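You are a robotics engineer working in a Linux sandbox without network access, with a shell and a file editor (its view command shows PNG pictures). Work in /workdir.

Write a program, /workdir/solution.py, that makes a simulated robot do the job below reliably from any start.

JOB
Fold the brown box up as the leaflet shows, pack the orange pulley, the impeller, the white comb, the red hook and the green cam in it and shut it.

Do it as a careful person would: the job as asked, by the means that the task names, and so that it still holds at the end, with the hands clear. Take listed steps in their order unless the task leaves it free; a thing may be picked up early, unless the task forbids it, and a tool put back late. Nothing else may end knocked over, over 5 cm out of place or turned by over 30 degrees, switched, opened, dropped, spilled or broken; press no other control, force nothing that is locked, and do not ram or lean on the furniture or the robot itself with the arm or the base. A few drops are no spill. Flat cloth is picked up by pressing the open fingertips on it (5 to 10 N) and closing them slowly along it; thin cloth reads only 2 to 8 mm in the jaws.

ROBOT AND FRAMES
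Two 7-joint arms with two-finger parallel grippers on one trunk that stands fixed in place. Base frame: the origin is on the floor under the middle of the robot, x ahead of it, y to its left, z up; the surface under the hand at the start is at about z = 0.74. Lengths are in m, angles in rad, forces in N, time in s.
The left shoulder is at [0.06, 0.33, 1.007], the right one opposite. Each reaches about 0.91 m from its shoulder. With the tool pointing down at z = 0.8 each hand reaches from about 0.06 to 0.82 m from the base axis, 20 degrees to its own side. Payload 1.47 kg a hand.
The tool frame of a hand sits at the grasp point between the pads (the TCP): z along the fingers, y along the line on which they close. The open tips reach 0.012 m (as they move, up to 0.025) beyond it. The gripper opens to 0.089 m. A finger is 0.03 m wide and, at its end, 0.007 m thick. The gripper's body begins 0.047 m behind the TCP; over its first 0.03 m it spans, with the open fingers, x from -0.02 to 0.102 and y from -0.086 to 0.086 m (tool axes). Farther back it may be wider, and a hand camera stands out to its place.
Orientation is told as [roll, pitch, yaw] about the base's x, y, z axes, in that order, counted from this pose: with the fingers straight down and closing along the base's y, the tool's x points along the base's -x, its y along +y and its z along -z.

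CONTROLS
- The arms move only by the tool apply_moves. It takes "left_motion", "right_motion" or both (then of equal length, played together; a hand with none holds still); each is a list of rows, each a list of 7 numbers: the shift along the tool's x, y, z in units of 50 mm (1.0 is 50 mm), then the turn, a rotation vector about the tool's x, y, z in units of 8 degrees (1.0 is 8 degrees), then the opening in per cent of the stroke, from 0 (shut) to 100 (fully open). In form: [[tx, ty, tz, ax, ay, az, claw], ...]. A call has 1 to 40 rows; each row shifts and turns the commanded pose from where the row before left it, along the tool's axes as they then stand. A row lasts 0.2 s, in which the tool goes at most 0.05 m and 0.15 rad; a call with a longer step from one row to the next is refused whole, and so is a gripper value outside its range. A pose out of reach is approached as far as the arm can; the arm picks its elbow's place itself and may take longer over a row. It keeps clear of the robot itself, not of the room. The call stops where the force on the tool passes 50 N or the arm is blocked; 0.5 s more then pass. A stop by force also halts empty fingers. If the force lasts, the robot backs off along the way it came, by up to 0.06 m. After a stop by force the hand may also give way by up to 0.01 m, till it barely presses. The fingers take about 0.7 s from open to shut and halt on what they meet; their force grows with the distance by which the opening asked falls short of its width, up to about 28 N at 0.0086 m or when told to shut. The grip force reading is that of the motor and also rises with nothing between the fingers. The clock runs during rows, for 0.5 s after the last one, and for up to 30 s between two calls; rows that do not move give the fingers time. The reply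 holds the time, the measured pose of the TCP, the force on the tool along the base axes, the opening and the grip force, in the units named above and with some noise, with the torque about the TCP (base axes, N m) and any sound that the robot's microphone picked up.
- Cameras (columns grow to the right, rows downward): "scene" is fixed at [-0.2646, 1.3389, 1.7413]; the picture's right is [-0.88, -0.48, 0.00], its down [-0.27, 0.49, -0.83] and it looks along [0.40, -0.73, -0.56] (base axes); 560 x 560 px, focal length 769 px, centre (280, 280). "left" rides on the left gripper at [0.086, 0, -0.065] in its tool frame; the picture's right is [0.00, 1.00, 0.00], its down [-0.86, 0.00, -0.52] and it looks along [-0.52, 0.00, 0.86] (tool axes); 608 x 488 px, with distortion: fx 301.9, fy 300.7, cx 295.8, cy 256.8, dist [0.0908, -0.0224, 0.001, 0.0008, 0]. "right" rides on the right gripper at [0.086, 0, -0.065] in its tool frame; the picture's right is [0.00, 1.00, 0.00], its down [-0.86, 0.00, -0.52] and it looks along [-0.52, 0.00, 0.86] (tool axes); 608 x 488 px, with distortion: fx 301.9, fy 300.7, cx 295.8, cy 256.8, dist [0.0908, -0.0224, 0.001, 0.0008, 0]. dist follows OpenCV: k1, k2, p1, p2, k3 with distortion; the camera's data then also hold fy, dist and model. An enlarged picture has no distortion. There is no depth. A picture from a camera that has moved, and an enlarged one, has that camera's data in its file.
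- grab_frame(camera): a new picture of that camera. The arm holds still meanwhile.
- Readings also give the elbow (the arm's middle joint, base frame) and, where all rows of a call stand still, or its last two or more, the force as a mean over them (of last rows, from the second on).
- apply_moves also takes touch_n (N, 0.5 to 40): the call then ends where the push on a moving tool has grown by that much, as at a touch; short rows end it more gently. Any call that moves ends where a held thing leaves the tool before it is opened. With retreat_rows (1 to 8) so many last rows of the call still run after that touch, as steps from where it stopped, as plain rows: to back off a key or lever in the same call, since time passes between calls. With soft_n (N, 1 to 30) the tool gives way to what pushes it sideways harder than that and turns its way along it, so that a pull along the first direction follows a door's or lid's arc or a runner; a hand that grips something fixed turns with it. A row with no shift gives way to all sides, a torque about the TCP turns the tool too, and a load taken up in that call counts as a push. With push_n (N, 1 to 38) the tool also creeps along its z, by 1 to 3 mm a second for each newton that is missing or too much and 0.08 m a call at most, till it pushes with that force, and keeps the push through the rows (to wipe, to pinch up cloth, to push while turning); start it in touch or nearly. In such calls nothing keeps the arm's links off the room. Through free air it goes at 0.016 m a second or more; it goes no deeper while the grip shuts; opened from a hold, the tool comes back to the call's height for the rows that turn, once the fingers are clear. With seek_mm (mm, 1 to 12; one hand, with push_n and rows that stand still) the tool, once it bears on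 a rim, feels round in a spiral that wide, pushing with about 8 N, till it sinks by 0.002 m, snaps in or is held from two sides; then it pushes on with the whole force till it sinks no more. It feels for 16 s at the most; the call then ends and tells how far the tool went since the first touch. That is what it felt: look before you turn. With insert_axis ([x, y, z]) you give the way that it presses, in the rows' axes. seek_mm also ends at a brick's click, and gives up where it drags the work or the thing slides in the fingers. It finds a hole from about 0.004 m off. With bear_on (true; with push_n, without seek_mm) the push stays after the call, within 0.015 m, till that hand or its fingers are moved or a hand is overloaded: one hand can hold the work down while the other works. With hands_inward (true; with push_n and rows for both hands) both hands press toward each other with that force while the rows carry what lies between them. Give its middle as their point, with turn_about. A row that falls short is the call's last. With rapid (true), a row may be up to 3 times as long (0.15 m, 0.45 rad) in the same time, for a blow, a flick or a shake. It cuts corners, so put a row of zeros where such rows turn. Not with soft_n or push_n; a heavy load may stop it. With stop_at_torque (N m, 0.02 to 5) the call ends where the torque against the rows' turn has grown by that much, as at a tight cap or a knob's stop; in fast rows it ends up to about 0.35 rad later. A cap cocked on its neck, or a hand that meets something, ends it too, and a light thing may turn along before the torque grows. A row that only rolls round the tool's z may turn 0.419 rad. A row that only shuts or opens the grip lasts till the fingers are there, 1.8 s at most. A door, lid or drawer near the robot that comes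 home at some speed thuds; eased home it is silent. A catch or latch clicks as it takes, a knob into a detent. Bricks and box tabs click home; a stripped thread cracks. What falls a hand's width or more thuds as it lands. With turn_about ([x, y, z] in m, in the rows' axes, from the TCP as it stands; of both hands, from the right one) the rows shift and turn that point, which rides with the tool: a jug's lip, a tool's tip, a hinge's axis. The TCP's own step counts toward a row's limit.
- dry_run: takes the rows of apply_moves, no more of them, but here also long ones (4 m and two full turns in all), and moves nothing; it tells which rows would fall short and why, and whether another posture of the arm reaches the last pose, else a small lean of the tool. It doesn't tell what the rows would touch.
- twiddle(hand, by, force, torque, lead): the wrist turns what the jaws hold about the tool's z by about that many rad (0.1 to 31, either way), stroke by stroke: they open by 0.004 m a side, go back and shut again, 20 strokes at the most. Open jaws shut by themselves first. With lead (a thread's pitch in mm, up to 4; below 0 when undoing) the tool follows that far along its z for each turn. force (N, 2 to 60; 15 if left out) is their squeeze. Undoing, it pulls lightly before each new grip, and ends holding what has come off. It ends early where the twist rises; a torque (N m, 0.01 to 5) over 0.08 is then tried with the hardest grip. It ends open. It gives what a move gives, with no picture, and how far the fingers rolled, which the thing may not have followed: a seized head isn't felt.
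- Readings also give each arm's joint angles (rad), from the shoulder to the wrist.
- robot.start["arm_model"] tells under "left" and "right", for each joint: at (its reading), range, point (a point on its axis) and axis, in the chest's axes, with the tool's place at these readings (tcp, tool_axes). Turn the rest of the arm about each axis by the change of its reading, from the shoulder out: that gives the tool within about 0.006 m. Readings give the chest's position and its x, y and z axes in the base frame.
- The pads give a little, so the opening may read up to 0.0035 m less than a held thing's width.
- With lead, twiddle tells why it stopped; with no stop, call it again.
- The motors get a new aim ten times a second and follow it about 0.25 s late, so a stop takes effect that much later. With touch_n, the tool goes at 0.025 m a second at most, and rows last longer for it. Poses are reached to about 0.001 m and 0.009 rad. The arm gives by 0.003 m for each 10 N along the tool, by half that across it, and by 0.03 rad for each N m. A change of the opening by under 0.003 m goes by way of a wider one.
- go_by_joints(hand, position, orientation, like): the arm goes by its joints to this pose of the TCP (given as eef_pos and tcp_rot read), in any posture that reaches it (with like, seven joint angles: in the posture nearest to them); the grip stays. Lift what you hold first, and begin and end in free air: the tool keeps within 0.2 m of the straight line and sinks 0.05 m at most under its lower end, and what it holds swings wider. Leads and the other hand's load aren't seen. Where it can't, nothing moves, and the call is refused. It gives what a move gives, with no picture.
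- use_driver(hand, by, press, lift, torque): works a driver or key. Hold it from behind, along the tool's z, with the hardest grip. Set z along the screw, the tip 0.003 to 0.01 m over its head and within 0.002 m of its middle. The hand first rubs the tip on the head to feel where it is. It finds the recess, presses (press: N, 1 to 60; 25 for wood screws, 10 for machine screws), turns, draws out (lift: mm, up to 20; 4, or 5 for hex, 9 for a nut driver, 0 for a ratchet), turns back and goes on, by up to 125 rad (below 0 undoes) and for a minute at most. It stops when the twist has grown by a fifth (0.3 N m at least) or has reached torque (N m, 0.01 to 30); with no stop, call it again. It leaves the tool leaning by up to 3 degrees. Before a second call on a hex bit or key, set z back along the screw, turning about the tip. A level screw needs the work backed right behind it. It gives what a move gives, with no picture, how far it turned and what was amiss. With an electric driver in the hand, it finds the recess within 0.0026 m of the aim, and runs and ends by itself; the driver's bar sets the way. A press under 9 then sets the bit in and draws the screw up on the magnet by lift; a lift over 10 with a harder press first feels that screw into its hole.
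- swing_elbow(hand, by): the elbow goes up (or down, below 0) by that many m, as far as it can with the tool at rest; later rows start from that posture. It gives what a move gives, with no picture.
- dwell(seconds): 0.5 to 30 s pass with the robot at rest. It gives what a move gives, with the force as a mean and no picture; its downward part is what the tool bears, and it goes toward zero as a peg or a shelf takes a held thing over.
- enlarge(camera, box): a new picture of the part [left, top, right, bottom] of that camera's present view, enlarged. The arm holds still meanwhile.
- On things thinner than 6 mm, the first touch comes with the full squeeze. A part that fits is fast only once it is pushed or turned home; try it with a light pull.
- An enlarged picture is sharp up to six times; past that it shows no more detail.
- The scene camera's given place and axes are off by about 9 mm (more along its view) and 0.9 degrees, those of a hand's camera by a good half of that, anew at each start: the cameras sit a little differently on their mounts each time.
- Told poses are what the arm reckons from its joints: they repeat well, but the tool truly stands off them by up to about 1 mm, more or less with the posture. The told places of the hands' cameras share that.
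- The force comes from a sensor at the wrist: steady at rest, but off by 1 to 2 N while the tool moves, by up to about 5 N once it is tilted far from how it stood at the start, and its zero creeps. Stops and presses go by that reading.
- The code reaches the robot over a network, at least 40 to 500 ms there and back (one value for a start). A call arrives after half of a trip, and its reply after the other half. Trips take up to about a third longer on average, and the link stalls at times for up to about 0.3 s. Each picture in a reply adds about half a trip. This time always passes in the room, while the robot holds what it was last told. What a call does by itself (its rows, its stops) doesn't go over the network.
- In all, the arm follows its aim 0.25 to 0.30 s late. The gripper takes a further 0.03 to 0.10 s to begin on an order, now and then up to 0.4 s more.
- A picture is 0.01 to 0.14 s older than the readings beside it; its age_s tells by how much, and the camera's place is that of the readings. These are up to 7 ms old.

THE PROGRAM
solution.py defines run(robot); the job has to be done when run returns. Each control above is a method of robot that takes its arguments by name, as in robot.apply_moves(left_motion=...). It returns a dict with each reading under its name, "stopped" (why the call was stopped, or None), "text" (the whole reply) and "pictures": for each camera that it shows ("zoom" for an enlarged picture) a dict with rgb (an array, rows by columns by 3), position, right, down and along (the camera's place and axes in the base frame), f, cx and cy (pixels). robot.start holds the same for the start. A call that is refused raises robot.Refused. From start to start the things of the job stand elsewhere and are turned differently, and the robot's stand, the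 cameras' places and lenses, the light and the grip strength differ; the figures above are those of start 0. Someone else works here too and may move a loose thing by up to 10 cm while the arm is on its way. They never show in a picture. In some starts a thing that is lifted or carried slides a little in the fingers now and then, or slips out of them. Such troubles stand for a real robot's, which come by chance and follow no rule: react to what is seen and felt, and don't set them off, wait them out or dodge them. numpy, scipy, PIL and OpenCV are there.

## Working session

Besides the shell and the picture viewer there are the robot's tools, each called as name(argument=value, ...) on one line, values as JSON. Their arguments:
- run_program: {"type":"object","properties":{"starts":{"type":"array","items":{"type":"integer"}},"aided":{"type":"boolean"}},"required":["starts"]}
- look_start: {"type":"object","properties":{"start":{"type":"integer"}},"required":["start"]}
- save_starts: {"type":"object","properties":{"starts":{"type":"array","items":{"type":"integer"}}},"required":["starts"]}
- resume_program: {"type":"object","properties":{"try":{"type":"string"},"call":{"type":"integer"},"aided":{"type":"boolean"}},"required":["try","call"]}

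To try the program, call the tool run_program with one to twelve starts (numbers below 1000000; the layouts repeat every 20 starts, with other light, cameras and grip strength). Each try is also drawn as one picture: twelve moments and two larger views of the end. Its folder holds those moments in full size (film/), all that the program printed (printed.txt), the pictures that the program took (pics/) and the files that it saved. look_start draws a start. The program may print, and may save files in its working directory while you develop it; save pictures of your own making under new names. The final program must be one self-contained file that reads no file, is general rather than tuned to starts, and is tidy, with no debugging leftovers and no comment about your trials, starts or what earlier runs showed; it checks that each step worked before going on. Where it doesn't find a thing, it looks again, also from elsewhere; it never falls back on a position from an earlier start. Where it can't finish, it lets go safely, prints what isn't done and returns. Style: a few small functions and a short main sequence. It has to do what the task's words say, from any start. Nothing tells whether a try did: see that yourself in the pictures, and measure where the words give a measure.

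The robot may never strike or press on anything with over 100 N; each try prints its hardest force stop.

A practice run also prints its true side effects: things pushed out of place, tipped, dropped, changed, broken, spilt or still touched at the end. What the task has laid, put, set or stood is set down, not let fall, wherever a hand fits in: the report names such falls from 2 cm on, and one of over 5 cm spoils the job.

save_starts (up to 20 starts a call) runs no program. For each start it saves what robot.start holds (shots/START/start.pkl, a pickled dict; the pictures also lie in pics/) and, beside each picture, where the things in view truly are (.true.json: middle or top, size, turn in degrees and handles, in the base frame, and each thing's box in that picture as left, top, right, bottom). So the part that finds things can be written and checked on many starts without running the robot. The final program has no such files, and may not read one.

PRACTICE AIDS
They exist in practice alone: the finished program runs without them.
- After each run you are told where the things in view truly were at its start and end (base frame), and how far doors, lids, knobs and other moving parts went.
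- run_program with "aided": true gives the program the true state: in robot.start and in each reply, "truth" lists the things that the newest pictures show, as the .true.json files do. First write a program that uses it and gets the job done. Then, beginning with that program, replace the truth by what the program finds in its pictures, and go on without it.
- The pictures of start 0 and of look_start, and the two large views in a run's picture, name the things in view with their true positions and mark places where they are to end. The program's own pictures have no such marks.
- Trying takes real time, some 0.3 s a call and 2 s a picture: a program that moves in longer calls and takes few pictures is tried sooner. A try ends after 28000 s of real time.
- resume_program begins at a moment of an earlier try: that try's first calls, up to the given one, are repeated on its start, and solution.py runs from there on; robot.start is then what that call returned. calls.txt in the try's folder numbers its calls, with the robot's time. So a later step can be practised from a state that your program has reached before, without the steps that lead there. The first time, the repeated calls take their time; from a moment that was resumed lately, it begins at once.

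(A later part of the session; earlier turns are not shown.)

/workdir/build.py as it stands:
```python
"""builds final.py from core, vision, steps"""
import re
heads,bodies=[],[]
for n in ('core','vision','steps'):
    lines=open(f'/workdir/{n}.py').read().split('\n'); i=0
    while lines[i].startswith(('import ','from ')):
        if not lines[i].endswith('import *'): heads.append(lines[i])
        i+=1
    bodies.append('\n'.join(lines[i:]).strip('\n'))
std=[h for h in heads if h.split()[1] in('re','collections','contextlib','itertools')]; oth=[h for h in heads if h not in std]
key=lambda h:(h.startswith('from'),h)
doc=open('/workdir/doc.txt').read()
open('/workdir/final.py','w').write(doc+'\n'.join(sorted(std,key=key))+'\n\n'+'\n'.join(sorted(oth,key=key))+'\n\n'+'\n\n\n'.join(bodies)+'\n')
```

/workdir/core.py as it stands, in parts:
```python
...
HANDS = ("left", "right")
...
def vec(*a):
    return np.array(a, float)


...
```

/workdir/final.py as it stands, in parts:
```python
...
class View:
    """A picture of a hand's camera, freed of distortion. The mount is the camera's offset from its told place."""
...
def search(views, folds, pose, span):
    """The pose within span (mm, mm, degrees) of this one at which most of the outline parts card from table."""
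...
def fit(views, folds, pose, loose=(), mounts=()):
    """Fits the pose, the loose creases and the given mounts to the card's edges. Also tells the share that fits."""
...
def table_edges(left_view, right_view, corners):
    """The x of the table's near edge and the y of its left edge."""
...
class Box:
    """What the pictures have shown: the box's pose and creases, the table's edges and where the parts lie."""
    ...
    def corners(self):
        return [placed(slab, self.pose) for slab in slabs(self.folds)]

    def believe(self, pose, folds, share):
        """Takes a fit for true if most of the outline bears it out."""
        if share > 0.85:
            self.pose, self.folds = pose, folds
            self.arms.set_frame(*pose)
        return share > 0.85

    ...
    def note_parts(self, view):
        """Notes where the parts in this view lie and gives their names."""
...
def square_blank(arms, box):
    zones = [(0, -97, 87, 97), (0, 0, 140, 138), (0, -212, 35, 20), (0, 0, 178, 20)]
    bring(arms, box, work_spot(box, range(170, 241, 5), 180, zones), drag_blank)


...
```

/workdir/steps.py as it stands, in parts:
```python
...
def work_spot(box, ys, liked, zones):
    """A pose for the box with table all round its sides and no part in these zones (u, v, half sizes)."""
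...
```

```bash
cd /workdir && cat doc.txt core.py
```

```text
"""Folds the mailer box in the leaflet's order, packs the five parts in it and shuts it.

Lengths are in mm and angles in degrees. The box's frame lies on the table under the middle of the base panel,
with v toward the lid, u across it (away from the robot) and z up.
"""
import re
import numpy as np
from collections import namedtuple
from scipy.spatial.transform import Rotation

DOWN = np.diag([-1.0, 1.0, -1.0])
STROKE = 88.9
HANDS = ("left", "right")
SHOULDER = {"left": (60, 330, 1007), "right": (60, -330, 1007)}
JOINT_GIVE = np.array([0.6, 1.1, 1.6, 0.7, 0, 0.65, 0])
U, V, Z = np.eye(3)
Stop = namedtuple("Stop", "tcp axes width pace")


def vec(*a):
    return np.array(a, float)


def turn(axis, degrees):
    return Rotation.from_euler(axis, degrees, degrees=True).as_matrix()


def polar(degrees):
    return np.cos(np.radians(degrees)), np.sin(np.radians(degrees))


def grip(yaw=0, lean_u=0, lean_v=0):
    """Tool axes: fingers down, turned by yaw, the wrist then leant toward +u and +v."""
    return turn("x", -lean_v) @ turn("y", lean_u) @ turn("z", yaw) @ DOWN


def finger_reach(width):
    """How far the finger tips stand beyond the TCP at this opening."""
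    return np.sqrt(55 ** 2 - (width / 2 - 9) ** 2) - 30.04


class Snag(Exception):
    """A step didn't go as it should."""


class Arms:
    """Both hands, moved by way points that are given in mm in the frame of the box."""

    def __init__(self, robot):
        self.robot, self.reply, self.model = robot, robot.start, robot.start["arm_model"]
        self.origin, self.frame = vec(0, 0, 740), np.eye(3)
        self.carrying, self.clicks = False, 0
        self.aim, self.zero = {}, {h: np.zeros(3) for h in HANDS}
        for hand in HANDS:
            self.aim[hand] = Stop(*self.pose(hand), self.width(hand), 0)

    def set_frame(self, x, y, yaw):
        self.origin[:2], self.frame = (x, y), turn("z", yaw)

    def to_base(self, point):
        return self.origin + np.asarray(point, float) @ self.frame.T

    def to_box(self, point):
        return (np.asarray(point, float) - self.origin) @ self.frame

    def pose(self, hand):
        axes = Rotation.from_euler("xyz", self.reply[hand + "_tcp_rot"]).as_matrix() @ DOWN
        return 1000 * np.array(self.reply[hand + "_eef_pos"]), axes

    def width(self, hand):
        return 1000 * self.reply[hand + "_width"]

    def tip(self, hand, offset=(0, 0, 0)):
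        tcp, axes = self.pose(hand)
        return self.to_box(tcp + axes @ (vec(0, 0, finger_reach(self.width(hand))) + offset))

    def force(self, hand):
        reading = self.reply.get(hand + "_mean force", self.reply[hand + "_wrist_force"])
        return (np.array(reading) - self.zero[hand]) @ self.frame

    def settle(self, hand):
        """With the hand in free air: take its pose as its aim and its force reading as zero."""
        self.zero[hand] = self.zero[hand] + self.frame @ self.force(hand)
        self.aim[hand] = self.aim[hand]._replace(tcp=self.pose(hand)[0])

    def resync(self, hand):
        self.aim[hand] = Stop(*self.pose(hand), self.aim[hand].width, 0)

    def at(self, point, axes, width=0, pace=40, offset=(0, 0, 0)):
        """Way point that puts the middle of the tips, or a point offset from it, at this point."""
        axes = self.frame @ axes
        return Stop(self.to_base(point) - axes @ (vec(0, 0, finger_reach(width)) + offset), axes, width, pace)

    def easy(self, hand, point, axes):
        """The tool axes, leant as far as needed to keep the wrist well within the arm's reach."""
        arm = np.asarray(point) - 271 * axes[:, 2] - self.to_box(SHOULDER[hand])
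        span = np.linalg.norm(arm)
        tilt = (np.clip(span, 300, 670) - span) / 271
        return Rotation.from_rotvec(tilt * np.cross(Z, arm) / span).as_matrix() @ axes

    def by(self, hand, shift=(0, 0, 0), width=None, pace=40):
        """Way point at this shift from the hand's present aim."""
        aim = self.aim[hand]
        return Stop(aim.tcp + self.frame @ shift, aim.axes, aim.width if width is None else width, pace)

    def touch(self, hand, stop, newtons):
        """Moves a hand toward a way point and tells whether it met something on the way."""
        try:
            self.move(options={"touch_n": newtons}, **{hand: [stop]})
        except Snag:
            if "as was asked" in (self.reply["stopped"] or ""):
                return True
            raise
        return False

    def move(self, hold=0, options=None, **ways):
        """Runs the hands' way points together. Card that slides off the fingers is no reason to stop."""
        steps = self.interpolate(ways, hold)
        while any(steps.values()):
            rows = {hand + "_motion": [row(a, b) for a, b in zip([self.aim[hand]] + stops, stops[:40])]
                    for hand, stops in steps.items()}
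            self.reply = self.robot.apply_moves(**rows, **(options or {}))
            self.clicks += self.reply["text"].count("click")
            stopped = self.reply["stopped"] or ""
            if "left the tool" in stopped and not self.carrying:
                steps = self.take_up(steps, int(re.search(r"row (\d+)", stopped + " row 40").group(1)))
                continue
            self.aim.update({hand: stops[:40][-1] for hand, stops in steps.items()})
            if stopped or "out of reach" in self.reply["text"]:
                for hand in HANDS if stopped else ways:
                    self.resync(hand)
                raise Snag(stopped.split(";")[0] or "a pose is out of reach")
            steps = {hand: stops[40:] for hand, stops in steps.items()}

    def take_up(self, steps, number):
        """The steps that are left after a stop in this row, for both hands, as a stop slackens both."""
        left = {hand: stops[min(number, len(stops)) - 1:] for hand, stops in steps.items()}
        count = len(next(iter(left.values())))
        ways = {hand: [stop._replace(pace=50) for stop in left.get(hand, [self.aim[hand]] * count)] for hand in HANDS}
        for hand in HANDS:
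            self.resync(hand)
            ways[hand].insert(0, ways[hand][0]._replace(pace=4))
        return self.interpolate(ways, 0)

    def interpolate(self, ways, hold):
        steps = {hand: [self.aim[hand]] for hand in ways}
        for stops in zip(*ways.values()):
            legs = [(steps[h][-1], s, Rotation.from_matrix(steps[h][-1].axes.T @ s.axes).as_rotvec())
                    for h, s in zip(ways, stops)]
            count = max(rows_needed(*leg) for leg in legs)
            for hand, (a, b, spin) in zip(ways, legs):
                steps[hand] += [Stop(a.tcp + t * (b.tcp - a.tcp), a.axes @ Rotation.from_rotvec(t * spin).as_matrix(),
                                     a.width + t * (b.width - a.width), 0) for t in np.arange(1, count + 1) / count]
        return {hand: stops[1:] + stops[-1:] * hold for hand, stops in steps.items()}

    def give(self, hand, force):
        """How far the arm, as it now stands, yields when the work pushes on the tool with this force."""
        model = self.model[hand]
        rotation, shift, joints = np.eye(3), np.zeros(3), []
        bends = np.array(self.reply[hand + "_joint angles"]) - model["at"]
        for point, axis, bend in zip(np.array(model["point"]), np.array(model["axis"]), bends):
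            joints.append((rotation @ point + shift, rotation @ axis))
            spin = Rotation.from_rotvec(axis * bend).as_matrix()
            rotation, shift = rotation @ spin, shift + rotation @ (point - spin @ point)
        tcp = rotation @ model["tcp"] + shift
        levers = np.array([np.cross(axis, tcp - point) for point, axis in joints]) @ self.frame
        return 0.2 * force + (JOINT_GIVE * (levers @ force)) @ levers

    def bear(self, hand, force):
        """Shifts the aim of a hand that is in touch until the work pushes back with this force."""
        for _ in range(2):
            miss = self.force(hand) - force
            if np.linalg.norm(miss) < 4:
                break
            self.move(1, **{hand: [self.by(hand, self.give(hand, miss), pace=4)]})

    def fly(self, hand, stop):
        """Takes a hand through free air to a way point, with the elbow upright and the wrist unwound."""
        side, arm, ahead = 1 if hand == "left" else -1, stop.tcp - SHOULDER[hand], -stop.axes[:, 0]
        bearing, yaw = np.degrees(np.arctan2([arm[1], ahead[1]], [arm[0], ahead[0]]))
        like = np.radians([-side * bearing, 15, 0, 110, 0, 90, side * (yaw - bearing) % 360 - 180])
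        self.reply = self.robot.go_by_joints(hand=hand, position=(stop.tcp / 1000).tolist(), like=like.tolist(),
                                             orientation=Rotation.from_matrix(stop.axes @ DOWN).as_euler("xyz").tolist())
        self.resync(hand)
        if self.reply["stopped"]:
            raise Snag(self.reply["stopped"].split(";")[0])

    def rise(self, hand, height, width=None):
        return self.by(hand, max(0, height - self.tip(hand)[2]) * Z, width)


def rows_needed(a, b, spin):
    return int(np.ceil(max(np.linalg.norm(b.tcp - a.tcp) / b.pace, np.linalg.norm(spin) / 0.14, 1) - 1e-6))


def row(a, b):
    spin = Rotation.from_matrix(a.axes.T @ b.axes).as_rotvec(degrees=True)
    return [*(a.axes.T @ (b.tcp - a.tcp) / 50).tolist(), *(spin / 8).tolist(), float(np.clip(100 * b.width / STROKE, 0, 100))]
```

```bash
cd /workdir && cat vision.py
```

```text
from core import *
import cv2
from scipy.ndimage import map_coordinates
from scipy.optimize import least_squares

TABLE = 740
CAMERA = (86, 0, -89)
PLAN_CORNER = vec(120, -450)
PLAN = np.dstack([*np.mgrid[:740, :1100] + PLAN_CORNER[:, None, None], np.full((740, 1100), TABLE)])
Part = namedtuple("Part", "hue strength light levels width length berth")
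PARTS = {
    "red hook": Part((0, 9), (0.25, 1), 0.25, (2, 16), 50, 31, (-52, -17)),
    "white comb": Part((0, 181), (-1, 0.17), 1.3, (16,), 22, 54, (-40, 35)),
    "orange pulley": Part((18, 7), (0.46, 1), 1.0, (16,), 42, 42, (47, -21)),
    "green cam": Part((130, 25), (0.16, 1), 0.25, (2, 16), 32, 45, (36, 31)),
    "impeller": Part((222, 18), (0.25, 1), 0.25, (2, 16), 47, 47, (-4, -18))}
Panel = namedtuple("Panel", "parent out hinge outline")


def both_halves(*half):
    return [*half, *[(-u, v) for u, v in half[::-1]]]


def blank():
    """The flat box as a tree of panels, each with the way out over its crease and the crease's distance."""
    panels = {
        "base": Panel(None, -V, -81.5, both_halves((86.5, -81.5), (86.5, 81.5))),
        "front": Panel("base", -V, 81.5, both_halves((86.5, -81.5), (86.5, -134.5))),
        "rim": Panel("front", -V, 134.5, both_halves((84, -134.5), (84, -141.3))),
        "inner": Panel("rim", -V, 141.3, both_halves((83.5, -141.3), (81.3, -191.5))),
        "back": Panel("base", V, 81.5, both_halves((86.5, 81.5), (86.5, 134.5))),
        "lid": Panel("back", V, 134.5, both_halves((82, 134.5), (82, 288))),
        "flap": Panel("lid", V, 288, both_halves((77, 288), (65, 332)))}
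    ear = [(89.5, 78.5), (137.5, 78.5), (137.5, 117.5), (127.5, 137.5), (89.5, 137.5)]
    wing = [(82, 140.5), (90, 142.5), (101, 149.5), (110, 160.5), (120, 177), (126.5, 191.5), (126.5, 264), (82, 281)]
    for s in (-1, 1):
        side = [(86.5 * s, -78.5), (139.5 * s, -78.5), (139.5 * s, 78.5), (86.5 * s, 78.5)]
        panels["side", s] = Panel("base", s * U, 86.5, side)
        panels["wing", s] = Panel("lid", s * U, 82, vec(*wing) * (s, 1))
        panels["tab", s] = Panel("inner", -V, 0, [(32 * s, -191), (66 * s, -191), (66 * s, -194.3), (32 * s, -194.3)])
        for e in (-1, 1):
            panels["ear", s, e] = Panel(("side", s), e * V, 78.5, vec(*ear) * (s, e))
    return panels


PANELS = blank()


def slabs(folds):
    """The corners of each panel in the frame of the box, with the creases bent by these angles."""
    places, corners = {None: (np.eye(3), np.zeros(3))}, []
    for name, (parent, out, hinge, outline) in PANELS.items():
        bend = Rotation.from_rotvec(np.cross(out, Z) * folds.get(name, 0), degrees=True).as_matrix()
        pivot, (rotation, shift) = hinge * out + 1.5 * Z, places[parent]
        rotation, shift = places[name] = rotation @ bend, shift + rotation @ (pivot - bend @ pivot)
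        corners.append(vec(*[(u, v, z) for z in (0, 3) for u, v in outline]) @ rotation.T + shift)
    return corners


def placed(points, pose):
    return points @ turn("z", pose[2]).T + (pose[0], pose[1], TABLE)


class View:
    """A picture of a hand's camera, freed of distortion. The mount is the camera's offset from its told place."""

    def __init__(self, shot, mount):
        self.lens = np.array([[shot["f"], 0, shot["cx"]], [0, shot["fy"], shot["cy"]], [0, 0, 1]])
        self.rgb = cv2.undistort(shot["rgb"], self.lens, np.array(shot["dist"])).astype(np.float32)
        self.position, self.mount = 1000 * np.array(shot["position"]), mount
        self.axes = np.array([shot["right"], shot["down"], shot["along"]])
        smooth = cv2.GaussianBlur(self.rgb, (0, 0), 0.8) + 4
        self.warmth = np.log(smooth[..., 0] / smooth[..., 2])
        self.light = smooth.max(axis=2)
        self.clear = cv2.erode(np.float32(self.light > 55), np.ones((5, 5)))

    def project(self, points):
        spin = Rotation.from_rotvec(self.mount[3:], degrees=True).as_matrix()
        rays = ((points - self.position) @ self.axes.T + self.mount[:3]) @ (self.lens @ spin).T
        return rays[..., :2] / np.maximum(rays[..., 2:], 20)

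    def plan(self, image, height=0):
        """The image as a map of the level plane at this height over the table, 1 mm to a pixel."""
        return cv2.remap(image, np.float32(self.project(PLAN + height * Z)), None, cv2.INTER_LINEAR)

    def silhouette(self, corners):
        mask = np.zeros(self.light.shape, np.float32)
        for slab in corners:
            cv2.fillConvexPoly(mask, cv2.convexHull(np.int32(16 * self.project(slab))), 1, shift=4)
        return mask

    def outline(self, corners):
        """Spots along the box's outline, each as two corners and a share of the way, and the outward normals."""
        spots, first, flat = [], 0, self.project(np.vstack(corners))
        for slab in corners:
            ring = first + cv2.convexHull(np.float32(flat[first:first + len(slab)]), returnPoints=False)[:, 0]
            for a, b in zip(ring, np.roll(ring, -1)):
                length = min(np.linalg.norm(flat[b] - flat[a]), 600)
                spots += [(a, b, step / length) for step in np.arange(3, length - 3, 5)]
            first += len(slab)
        spots = np.array(spots)
        along = flat[spots[:, 1].astype(int)] - flat[spots[:, 0].astype(int)]
        normals = along[:, ::-1] * (1, -1) / np.linalg.norm(along, axis=1, keepdims=True)
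        beyond = self.project(points_at(spots, corners))[:, None] + vec(2, 4, 6)[:, None] * normals[:, None]
        free = sample(self.silhouette(corners), beyond).max(axis=1) < 0.5
        return spots[free], normals[free]

    def edges(self, pixels, normals, reach):
        """Along each normal, how far out the card ends (nan if it doesn't), and whether that spot is in view."""
        steps = np.arange(-reach - 2, reach + 2.1, 0.5)
        lines = pixels[:, None] + steps[:, None] * normals[:, None]
        warmth = sample(self.warmth, lines)
        drop = warmth[:, :-8] - warmth[:, 8:]
        best = (drop - 0.01 * abs(steps[4:-4])).argmax(axis=1)[:, None]
        slope = np.maximum(-np.gradient(warmth, axis=1), 0) ** 2 * (abs(np.arange(len(steps)) - 4 - best) <= 4)
        offsets = (slope * steps).sum(axis=1) / (slope.sum(axis=1) + 1e-9) - 0.35
        seen = sample(self.clear, lines[:, ::4]).min(axis=1) > 0.5
        return np.where(seen & (drop.max(axis=1) > 0.2), offsets, np.nan), seen


def sample(image, pixels):
    return map_coordinates(image, [pixels[..., 1], pixels[..., 0]], order=1)


def points_at(spots, corners):
    corners, share = np.vstack(corners), spots[:, 2:]
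    return (1 - share) * corners[spots[:, 0].astype(int)] + share * corners[spots[:, 1].astype(int)]


def search(views, folds, pose, span):
    """The pose within span (mm, mm, degrees) of this one at which most of the outline parts card from table."""
    shifts = np.stack(np.meshgrid(*[np.arange(-s, s + 1, 8) for s in span[:2]], [0]), -1).reshape(-1, 1, 3)
    best = []
    for yaw in pose[2] + np.arange(-span[2], span[2] + 1, 3):
        corners, score = [placed(slab, (*pose[:2], yaw)) for slab in slabs(folds)], 0
        for view in views:
            spots, normals = (a[::2] for a in view.outline(corners))
            pixels = view.project(points_at(spots, corners) + shifts)
            inside, outside = pixels - 6 * normals, pixels + 6 * normals
            drop = np.clip(sample(view.warmth, inside) - sample(view.warmth, outside), -0.4, 0.4)
            score = score + (drop * sample(view.clear, inside) * sample(view.clear, outside)).sum(axis=1)
        best.append((score.max(), *(pose[:2] + shifts[score.argmax(), 0, :2]), yaw))
    return vec(*max(best)[1:])


def fit(views, folds, pose, loose=(), mounts=()):
    """Fits the pose, the loose creases and the given mounts to the card's edges. Also tells the share that fits."""
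    start = np.concatenate([pose, [folds.get(name, 0) for name in loose], *mounts])
    spread = np.concatenate([(8, 8, 3), [3] * len(loose), *[(3, 3, 3, 0.3, 0.3, 0.3)] * len(mounts)])
    folds, values = dict(folds), start

    def shape(values):
        folds.update(zip(loose, values[3:]))
        for mount, offset in zip(mounts, values[3 + len(loose):].reshape(-1, 6)):
            mount[:] = offset
        return [placed(slab, values) for slab in slabs(folds)]

    def misses(values):
        corners = shape(values)
        gaps = [((view.project(points_at(spots, corners)) - goals) * normals).sum(axis=1)
                for view, spots, normals, goals in matches]
        return np.concatenate([*gaps, 0.3 * (values - start) / spread])

    for reach in (12, 8, 4, 2):
        corners, matches, in_view = shape(values), [], 0
        for view in views:
            spots, normals = view.outline(corners)
            pixels = view.project(points_at(spots, corners))
            offsets, seen = view.edges(pixels, normals, reach)
            found, in_view = np.isfinite(offsets), in_view + seen.sum()
            matches.append((view, spots[found], normals[found], (pixels + offsets[:, None] * normals)[found]))
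        values = least_squares(misses, values, bounds=(start - 6 * spread, start + 6 * spread), x_scale=spread,
                               loss="cauchy", f_scale=reach / 4, max_nfev=8).x
    gaps = misses(values)[:-len(values)]
    return values[:3], folds, (abs(gaps) < 3).sum() / max(in_view, 40)


def bare(view, corners):
    """The map of where the view is hidden by neither the fingers nor the box."""
    return view.plan(view.clear * (1 - cv2.dilate(view.silhouette(corners), np.ones((7, 7))))) > 0.9


def table_edges(left_view, right_view, corners):
    """The x of the table's near edge and the y of its left edge."""
    def colours(view):
        colour = np.log(view.plan(cv2.GaussianBlur(view.rgb, (0, 0), 1.5)) + 4)
        return np.where(bare(view, corners)[..., None], colour - 0.7 * colour.mean(axis=2, keepdims=True), np.nan)

    def first_step(strip, least):
        steps = np.ma.masked_invalid(strip[8:] - strip[:-8])
        size = np.linalg.norm(np.ma.median(steps, axis=1).filled(0), axis=1) * (steps.count(axis=1)[:, 0] > least)
        if size.max() < 0.03:
            raise Snag("the table's edge isn't seen")
        first = np.argmax(size > 0.03)
        return 4 + first + np.average(np.arange(14), weights=np.append(size, [0] * 14)[first:first + 14] ** 2)

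    near = 420 - first_step(colours(right_view)[300::-1, 50:600:2], 110)
    row = int(near - PLAN_CORNER[0])
    return near, 330 + first_step(colours(left_view)[row + 10:row + 330:2, 780:].transpose(1, 0, 2), 40)


def hues(view, table):
    """Hue, strength and lightness of the picture, measured against the grey of the table."""
    grey = np.median(view.plan(view.rgb)[table], axis=0)
    return cv2.split(cv2.cvtColor(cv2.GaussianBlur(view.rgb, (0, 0), 0.7) / grey, cv2.COLOR_RGB2HSV))


def footprint(view, colours, part, floor=0):
    """The map of where the part's colour shows at each of its levels: its top, and its foot if its flanks show."""
    hue, strength, light = colours
    mask = (abs((hue - part.hue[0] + 180) % 360 - 180) < part.hue[1]) & (light > part.light)
    mask = np.float32(mask & (strength > part.strength[0]) & (strength <= part.strength[1]))
    return np.all([view.plan(mask, floor + level) > 0.4 for level in part.levels], axis=0)


def find_part(blobs, clutter, part):
    """All blobs that have the part's size and lie free, each as (misfit, x, y, direction of its width)."""
    blobs = cv2.morphologyEx(np.uint8(blobs), cv2.MORPH_CLOSE, np.ones((5, 5)))
    angles, found = np.arange(180), []
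    across = np.array(polar(angles))
    for contour in cv2.findContours(blobs, cv2.RETR_EXTERNAL, cv2.CHAIN_APPROX_NONE)[0]:
        spans = (contour[:, 0, ::-1] + PLAN_CORNER) @ across
        size, middle = np.ptp(spans, axis=0) + 1, (spans.max(axis=0) + spans.min(axis=0)) / 2
        misfit = np.hypot(size - part.width, np.roll(size, -90) - part.length)
        best = (misfit + 0.5 * size).argmin()
        centre = np.linalg.solve(across[:, [best, best - 90]].T, middle[[best, best - 90]])
        if misfit[best] < 10:
            ring = centre + np.vstack([radius * side * across.T for radius in (40, 46) for side in (-1, 1)])
            crowded = sample(clutter, (ring - PLAN_CORNER)[:, ::-1]).mean()
            found.append((misfit[best] + 20 * crowded, *centre, best))
    return sorted(spot for spot in found if spot[0] < 14)


def scan(view, folds, pose, name):
    """The angle of a crease at which the box's silhouette best covers the card in the picture."""
    def cover(angle):
        return view.silhouette([placed(slab, pose) for slab in slabs({**folds, name: angle})])

    card = view.warmth > np.median(view.warmth[cover(folds[name]) * view.clear > 0]) - 0.2
    return min(range(-15, 96, 5), key=lambda a: (abs(cover(a) - card) * view.clear).sum() + 2 * abs(a - folds[name]))


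class Box:
    """What the pictures have shown: the box's pose and creases, the table's edges and where the parts lie."""

    def __init__(self, arms):
        self.arms, self.pose, self.folds, self.table, self.parts, self.packed = arms, None, {}, None, {}, []
        self.mounts = {hand: np.zeros(6) for hand in HANDS}

    def view(self, hand):
        return View(self.arms.robot.grab_frame(camera=hand)["pictures"][hand], self.mounts[hand])

    def corners(self):
        return [placed(slab, self.pose) for slab in slabs(self.folds)]

    def believe(self, pose, folds, share):
        """Takes a fit for true if most of the outline bears it out."""
        if share > 0.85:
            self.pose, self.folds = pose, folds
            self.arms.set_frame(*pose)
        return share > 0.85

    def track(self, view, expected):
        """Finds the box near where it was, else farther off, and measures the creases that should have moved."""
        guesses = [{**self.folds, **expected}] + [{**dict.fromkeys(expected, 0), **self.folds}] * bool(expected)
        for span in ((0, 0, 0), (32, 32, 9), (136, 136, 36)):
            for folds in map(dict, guesses):
                pose = fit([view], folds, search([view], folds, self.pose, span))[0]
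                for name in expected:
                    folds[name] = scan(view, folds, pose, name)
                if self.believe(*fit([view], folds, pose, list(expected))):
                    return True
        return False

    def holds(self, spot):
        return bool(np.all(abs(spot - self.pose[:2]) < 80))

    def table_map(self):
        near, left = self.table
        return (PLAN[..., 0] > near) & (PLAN[..., 0] < near + 460) & (PLAN[..., 1] < left)

    def note_parts(self, view):
        """Notes where the parts in this view lie and gives their names."""
        table, corners, seen = self.table_map(), self.corners(), []
        _, strength, light = colours = hues(view, table & bare(view, corners))
        clutter = 1 - view.plan(np.maximum((abs(light - 0.97) < 0.22) & (strength < 0.12), view.silhouette(corners)))
        for name, part in PARTS.items():
            for spot in find_part(footprint(view, colours, part) & table, clutter, part)[:1]:
                if name not in self.parts or spot[0] < self.parts[name][0] + 3:
                    self.parts[name] = vec(*spot)
                    seen.append(name)
        return seen

    def note_contents(self, view):
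        """Notes which parts lie in the tray, clear of where the lid's wings and flap will come."""
        colours, self.packed = hues(view, self.table_map() & bare(view, self.corners())), []
        for name, part in PARTS.items():
            u, v, _ = self.arms.to_box(PLAN[footprint(view, colours, part, 3)]).T
            inside, clear = (abs(u) < 85) & (abs(v) < 80), (abs(u) < 78) & (abs(v - 4) < 72)
            if clear.sum() > max(120, 0.95 * inside.sum()):
                self.packed.append(name)
        self.note_parts(view)
```

```bash
cd /workdir && ls runs/114_start519/pics | head -40; cat runs/115_start519/printed.txt | head -30; cat shots/19/pics/000_scene.true.json 2>/dev/null | head -c 2500; ls shots/19 shots/19/pics
```

```text
000_left.json
000_left.png
000_right.json
000_right.png
000_scene.json
000_scene.png
003_right.json
003_right.png
006_left.json
006_left.png
008_left.json
008_left.png
011_left.json
011_left.png
014_right.json
014_right.png
017_right.json
017_right.png
038_left.json
038_left.png
063_left.json
063_left.png
086_left.json
086_left.png
109_left.json
109_left.png
131_left.json
131_left.png
149_left.json
149_left.png
193_left.json
193_left.png
204_left.json
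204_left.png
223_left.json
223_left.png
243_left.json
243_left.png
263_left.json
263_left.png
t: 317.6
left_eef_pos: [0.4054, 0.2322, 0.7671]
left_tcp_rot: [0.009, -0.166, -1.55]
left_wrist_force: [-1.5, -2.0, 22.8]
left_mean force: [-1.43, -2.11, 22.74]
left_moment: [0.2, 0.09, 0.11]
left_width: 0.0521
left_grasp_force: 5.9
left_joint angles: [-0.03, 0.066, 0.274, 2.679, 0.391, 0.374, 1.473]
left_elbow: [0.13, 0.3181, 1.296]
right_eef_pos: [0.412, -0.0264, 0.7677]
right_tcp_rot: [-0.042, -0.008, 1.534]
right_wrist_force: [-1.1, 5.7, 12.7]
right_mean force: [-1.53, 5.38, 12.85]
right_moment: [0.01, -0.21, 0.11]
right_width: 0.0446
right_grasp_force: 0.5
right_joint angles: [0.564, 0.323, 0.147, 2.295, -0.143, 0.496, 2.435]
right_elbow: [0.176, -0.2472, 1.2678]
right joints allow a turn about the tool's z of: [1.396, -6.109]
chest position: [-0.0004, -0.0002, 1.0071]
chest axes: [[1.0, 0.0, 0.0005], [0.0, 1.0, 0.0001], [-0.0005, -0.0001, 1.0]]
[0.4103, -0.0297, 0.7646] [0.2, 0.3, -0.4] [-4.77, 4.25, 24.77] 0.0439 stopped (right hand): the force on the tool passed its limit at 50 N (the readings are from after the stop); the commanded pose is now the measured one
[0.4104, -0.0286, 0.7646] [-0.1, 0.3, 0.7] [-0.01, 0.23, 0.69] 0.0439 None
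[0.4104, -0.0286, 0.7646] [0.0, 0.4, 0.6] [-0.07, 0.44, 0.48] 0.0439 None
0 [0.4104, -0.0286, 0.7646] [0.0, 0.5, 0.5] [-0.04, 0.47, 0.5] 0.0439 stopped in row 1 (left hand): the held thing left the tool; the commanded pose is now the measured one
0 [0.4104, -0.0286, 0.7646] [-0.1, 0.5, 0.6] [-0.05, 0.56, 0.52] 0.0439 None
-0.02 [0.4105, -0.0288, 0.7658] [0.0, 0.5, -0.4] None 0.0439 None
-0.02 [0.4103, -0.029, 0.7667] [-0.1, 0.5, -0.3] None 0.0439 None
-0.02 [0.4103, -0.029, 0.7677] [0.3, 0.6, -0.3] None 0.0439 None
{"time_s": 0.0, "things": [{"name": "brown box", "centre": [0.44, 0.177, 0.741], "size": [0.173, 0.163, 0.003], "yaw": 5.0, "tilt": 0, "foot_top_z": [0.74, 0.743], "box": [201, 255, 319, 350]}, {"name": "orange pulley", "centre": [0.309, -0.096, 0.748], "size": [0.042, 0.04, 0.017], "yaw": -147.0, "tilt": 0, "foot_top_z": [0.74, 0.757], "box": [215, 435, 241, 463]}, {"name": "brown box inside", "top": [0.44, 0.178, 0.743], "size": [0.146, 0.126], "yaw": 5.0}, {"name": "impeller", "centre": [0.587, -0.146, 0.748], "size": [0.048, 0.046, 0.017], "yaw": -70.0, "tilt": 0, "foot_top_z": [0.74, 0.757], "box": [382, 416, 411, 447]}, {"name": "white comb", "centre": [0.474, -0.047, 0.748], "size": [0.054, 0.022, 0.016], "yaw": 5.0, "tilt": 0, "foot_top_z": [0.74, 0.756], "box": [297, 385, 331, 410]}, {"name": "red hook", "centre": [0.395, -0.082, 0.748], "size": [0.05, 0.031, 0.017], "yaw": 52.0, "tilt": 0, "foot_top_z": [0.74, 0.757], "box": [262, 411, 287, 445]}, {"name": "green cam", "centre": [0.461, -0.102, 0.748], "size": [0.045, 0.032, 0.016], "yaw": -176.0, "tilt": 0, "foot_top_z": [0.74, 0.756], "box": [304, 416, 331, 438]}, {"name": "red plug", "centre": [0.483, -0.341, 0.745], "size": [0.016, 0.011, 0.041], "yaw": -90.0, "tilt": 90, "foot_top_z": [0.74, 0.751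]}, {"name": "yellow plug", "centre": [0.483, -0.274, 0.745], "size": [0.016, 0.011, 0.041], "yaw": -90.0, "tilt": 90, "foot_top_z": [0.74, 0.751]}, {"name": "red plug", "centre": [0.483, -0.389, 0.745], "size": [0.016, 0.011, 0.041], "yaw": -90.0, "tilt": 90, "foot_top_z": [0.74, 0.751]}, {"name": "yellow plug", "centre": [0.483, -0.226, 0.745], "size": [0.016, 0.011, 0.041], "yaw": -90.0, "tilt": 90, "foot_top_z": [0.74, 0.751], "box": [343, 486, 368, 499]}, {"name": "brown box front wall", "centre": [0.449, 0.069, 0.741], "moves": "turns", "axis": [-1.0, -0.09, 0.0], "pivot": [0.447, 0.096, 0.741], "now": -0.0, "shut_open": [90.0, 0.0], "box": [230, 320, 332, 375]}, {"name": "brown box left side", "centre": [0.327, 0.167, 0.741], "moves": "turns", "axis": [-0.09, 1.0, 0.0], "pivot": [0.354, 0.169, 0.741], "now": -0.0, "shut_open": [90.0, 0.0], "box": [175, 282, 230, 358]}, {"name": "brown box wall top", "centre": [0.452, 0.039, 0.741], "moves": "turns", "axis": [-1.0, -0.09, 0.0], "pivot": [0.452, 0.043, 0.741], "now": -0.0, "shut_open": [90.0, 0.0], "box": [242, 344, 331, 377]}, {"name": "brown box right side", "centre": [0.552, 0.187, 0.741], "moves": "turns", "axis": [0.09, -1.0, 0.0], "pivot"shots/19:
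pics
start.pkl

shots/19/pics:
000_left.json
000_left.png
000_left.true.json
000_right.json
000_right.png
000_right.true.json
000_scene.json
000_scene.png
000_scene.true.json
```

```bash
cd /workdir && grep -n grab_frame runs/114_start519/calls.txt | head -14; python3 - <<'E'
from PIL import Image
d='runs/114_start519/pics/'
ims=[Image.open(d+n) for n in ('086_left.png','109_left.png','131_left.png','149_left.png')]
W,H=ims[0].size
m=Image.new('RGB',(2*W,2*H))
for i,im in enumerate(ims): m.paste(im,((i%2)*W,(i//2)*H))
m.save('/tmp/m519.png')
E
```

```text
3:3 3.8 s grab_frame
5:5 5.5 s grab_frame
7:7 10.3 s grab_frame
9:9 14.2 s grab_frame
11:11 16.6 s grab_frame
13:13 22.5 s grab_frame
29:29 64.9 s grab_frame
47:47 115.6 s grab_frame
65:65 162.6 s grab_frame
83:83 232.2 s grab_frame
101:101 298.5 s grab_frame
117:117 334.8 s grab_frame
157:157 420.9 s grab_frame
167:167 438.6 s grab_frame
```

View /tmp/m519.png

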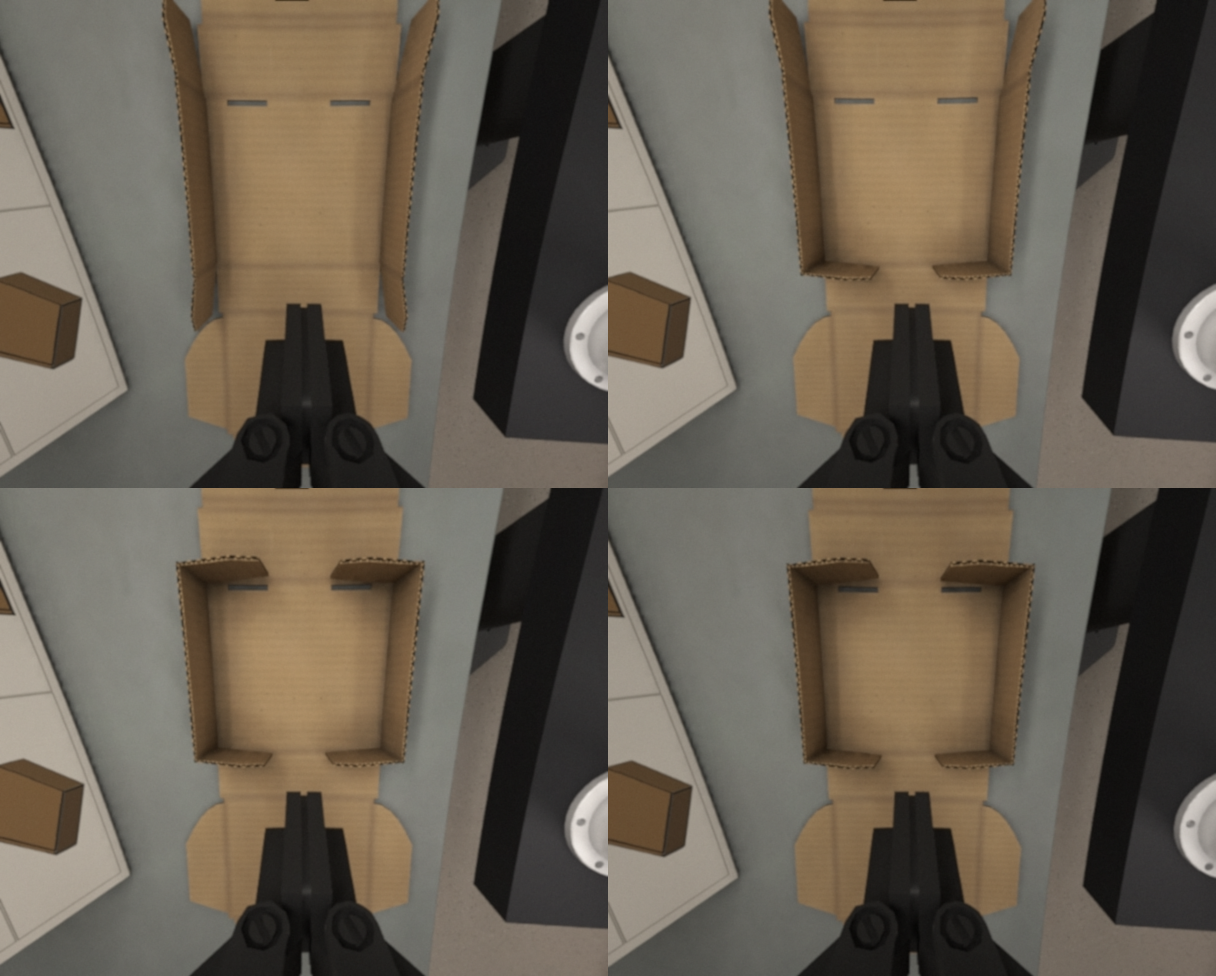

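```bash
cd /workdir && ls runs/114_start519/film runs/115_start519/film; tail -3 runs/114_start519/calls.txt; python3 - <<'E'
from PIL import Image
import glob
fs=sorted(glob.glob('runs/114_start519/film/*.png'))
print([Image.open(f).size for f in fs][:3])
fs=fs[:6]
ims=[Image.open(f).convert('RGB') for f in fs]
W,H=ims[0].size
m=Image.new('RGB',(3*W,2*H))
for i,im in enumerate(ims): m.paste(im,((i%3)*W,(i//3)*H))
m.save('/tmp/m519.png')
E
```

```text
runs/114_start519/film:
00_0s.png
01_22s.png
02_69s.png
03_103s.png
04_152s.png
05_200s.png
06_298s.png
07_370s.png
08_516s.png
09_642s.png
10_834s.png
11_913s.png

runs/115_start519/film:
00_0s.png
01_16s.png
02_38s.png
03_61s.png
04_83s.png
05_109s.png
06_124s.png
07_152s.png
08_190s.png
09_229s.png
10_282s.png
11_326s.png
385 911.2 s go_by_joints
386 912.9 s apply_moves
387 913.1 s grab_frame
[(640, 400), (640, 400), (640, 400)]
```

View /tmp/m519.png

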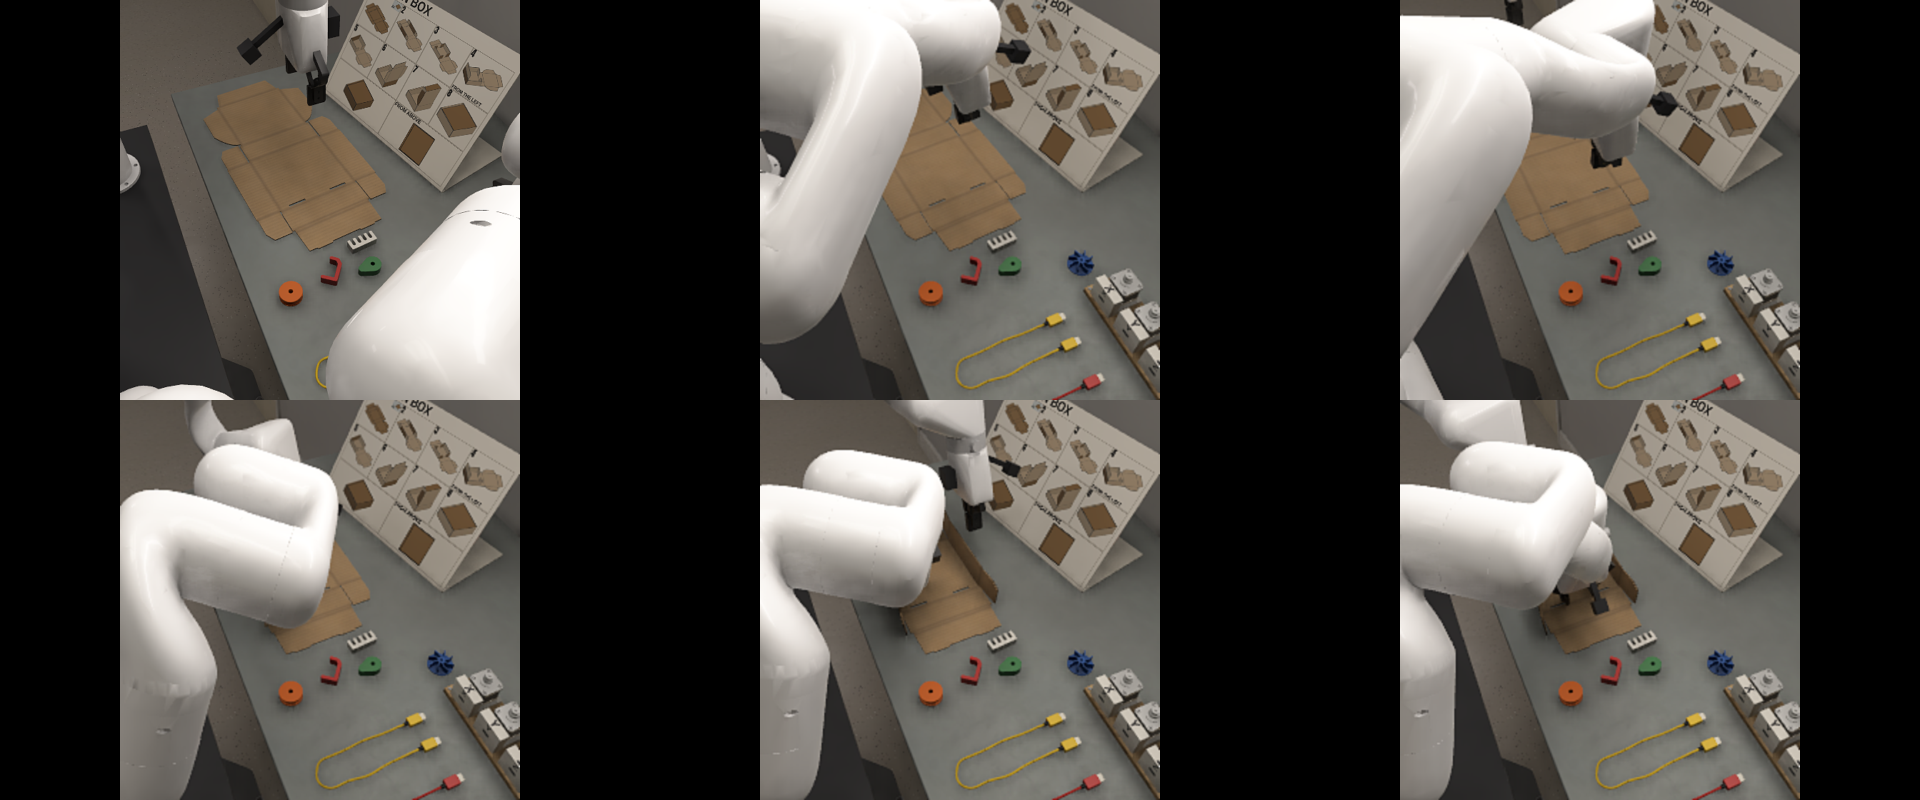

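```bash
cd /workdir && cp steps.py /tmp/steps_114.py && cat > /tmp/spots.py <<'E'
import sys,glob,json,re,pickle,os
sys.path.insert(0,'/workdir')
import numpy as np
from PIL import Image
import steps
from steps import *
def load(d,f):
    j=json.load(open(f[:-4]+'.json')); j['rgb']=np.array(Image.open(f).convert('RGB')); return j
best={}
for d in sorted(glob.glob('runs/*_start*')):
    m=re.match(r'runs/(\d+)_start(\d+)',d); r,s=int(m[1]),int(m[2])
    if r in (75,76,92,101,114) or (70<=r<=76): best[s%20]=d
print(sorted(best))
for lay in sorted(best):
    d=best[lay]
    fs=[f for f in sorted(glob.glob(d+'/pics/*.png')) if not os.path.basename(f).startswith('000')][:6]
    mounts={h:np.zeros(6) for h in HANDS}
    views=[View(load(d,f),mounts['left' if 'left' in os.path.basename(f) else 'right']) for f in fs]
    class A:
        def set_frame(self,*a): pass
    box=Box(A()); box.mounts=mounts
    pose = search([views[1], views[4]], {}, vec(440, 120, 0), (176, 176, 51))
    ok=box.believe(*fit(views, {}, pose, mounts=list(mounts.values())))
    box.table = table_edges(views[1], views[0], box.corners())
    for v in views: box.note_parts(v)
    out=[]
    for hu,hv in ((35,20),(48,20),(50,28)):
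        zones = [(0, -97, 87, 97), (0, 0, 140, 138), (0, -212, hu, hv), (0, 0, 178, 20)]
        g=work_spot(box, range(170, 241, 5), 180, zones)
        gaps=[np.linalg.norm(np.maximum(abs(spot[1:3] - (g[0], g[1]-209)) - (40,15), 0)) for spot in box.parts.values()]
        out.append((int(g[1]),round(min(gaps))))
    print(lay,d,ok,np.round(box.pose),np.round(box.table),int(g[0]),out,len(box.parts),flush=True)
E
python3 /tmp/spots.py
```

```text
[0, 1, 2, 3, 4, 5, 6, 7, 8, 9, 10, 11, 12, 13, 14, 15, 16, 17, 18, 19]
0 runs/101_start420 True [450. 135.  33.] [290. 510.] 453 [(180, 86), (180, 86), (180, 86)] 5
1 runs/114_start501 True [346. 199.   8.] [194. 558.] 375 [(225, 45), (225, 45), (230, 50)] 5
2 runs/114_start502 True [394. 109.  -2.] [195. 508.] 375 [(180, 95), (180, 95), (180, 95)] 5
3 runs/114_start503 True [453. 189. -34.] [242. 560.] 405 [(190, 56), (190, 56), (190, 56)] 5
4 runs/114_start504 True [388. 153. -24.] [194. 508.] 375 [(180, 82), (180, 82), (180, 82)] 5
5 runs/114_start505 True [384.  47.  15.] [242. 459.] 405 [(180, 157), (180, 157), (180, 157)] 5
6 runs/114_start506 True [406.  39. -26.] [241. 408.] 403 [(180, 156), (180, 156), (180, 156)] 5
7 runs/101_start407 True [488.  57. -26.] [291. 458.] 454 [(180, 151), (180, 151), (180, 151)] 5
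8 runs/092_start308 True [546. 173.   1.] [290. 510.] 453 [(190, 42), (190, 42), (200, 52)] 5
9 runs/114_start509 True [364.  45.  -5.] [242. 508.] 405 [(180, 120), (180, 120), (180, 120)] 5
10 runs/101_start410 True [401. 179.   1.] [195. 509.] 375 [(180, 40), (185, 45), (190, 50)] 5
11 runs/114_start511 True [379. 123.  18.] [194. 509.] 375 [(180, 81), (180, 81), (180, 81)] 5
12 runs/101_start412 True [484. 126.   2.] [240. 460.] 402 [(180, 86), (180, 86), (180, 86)] 5
13 runs/114_start513 True [464. 164.  27.] [291. 509.] 453 [(185, 36), (195, 45), (205, 55)] 5
14 runs/101_start414 True [466.  84.   6.] [194. 459.] 375 [(180, 56), (180, 56), (180, 56)] 5
15 runs/092_start315 True [429. 127.  30.] [291. 509.] 453 [(180, 77), (180, 77), (180, 77)] 5
16 runs/114_start516 True [470. 122.  17.] [341. 559.] 503 [(180, 78), (180, 78), (180, 78)] 5
17 runs/114_start517 True [333. 153.   7.] [195. 560.] 375 [(180, 108), (180, 108), (180, 108)] 5
18 runs/101_start418 True [367. 132. -18.] [241. 558.] 403 [(180, 90), (180, 90), (180, 90)] 5
19 runs/114_start519 True [439. 177.   5.] [243. 560.] 406 [(185, 29), (215, 46), (225, 54)] 5
```

```bash
cd /workdir && sed -i 's/(0, -212, 35, 20)/(0, -212, 48, 20)/' steps.py && python3 build.py && cp final.py solution.py && cp final.py old/final_116.py && diff old/final_114.py solution.py; ls runs | sed 's/.*_start//' | sort -n | uniq | tr '\n' ' '
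```

```text
607c607
<     zones = [(0, -97, 87, 97), (0, 0, 140, 138), (0, -212, 35, 20), (0, 0, 178, 20)]
---
>     zones = [(0, -97, 87, 97), (0, 0, 140, 138), (0, -212, 48, 20), (0, 0, 178, 20)]
0 1 2 3 4 5 6 7 8 9 10 12 13 14 16 19 21 23 24 25 27 31 33 35 37 100 102 106 107 108 109 110 112 114 116 118 119 201 203 204 205 211 213 215 217 301 303 305 308 311 313 315 317 320 333 353 399 402 404 406 407 409 410 412 413 414 416 418 420 441 501 502 503 504 505 506 509 511 513 516 517 519 523 665 777 
```

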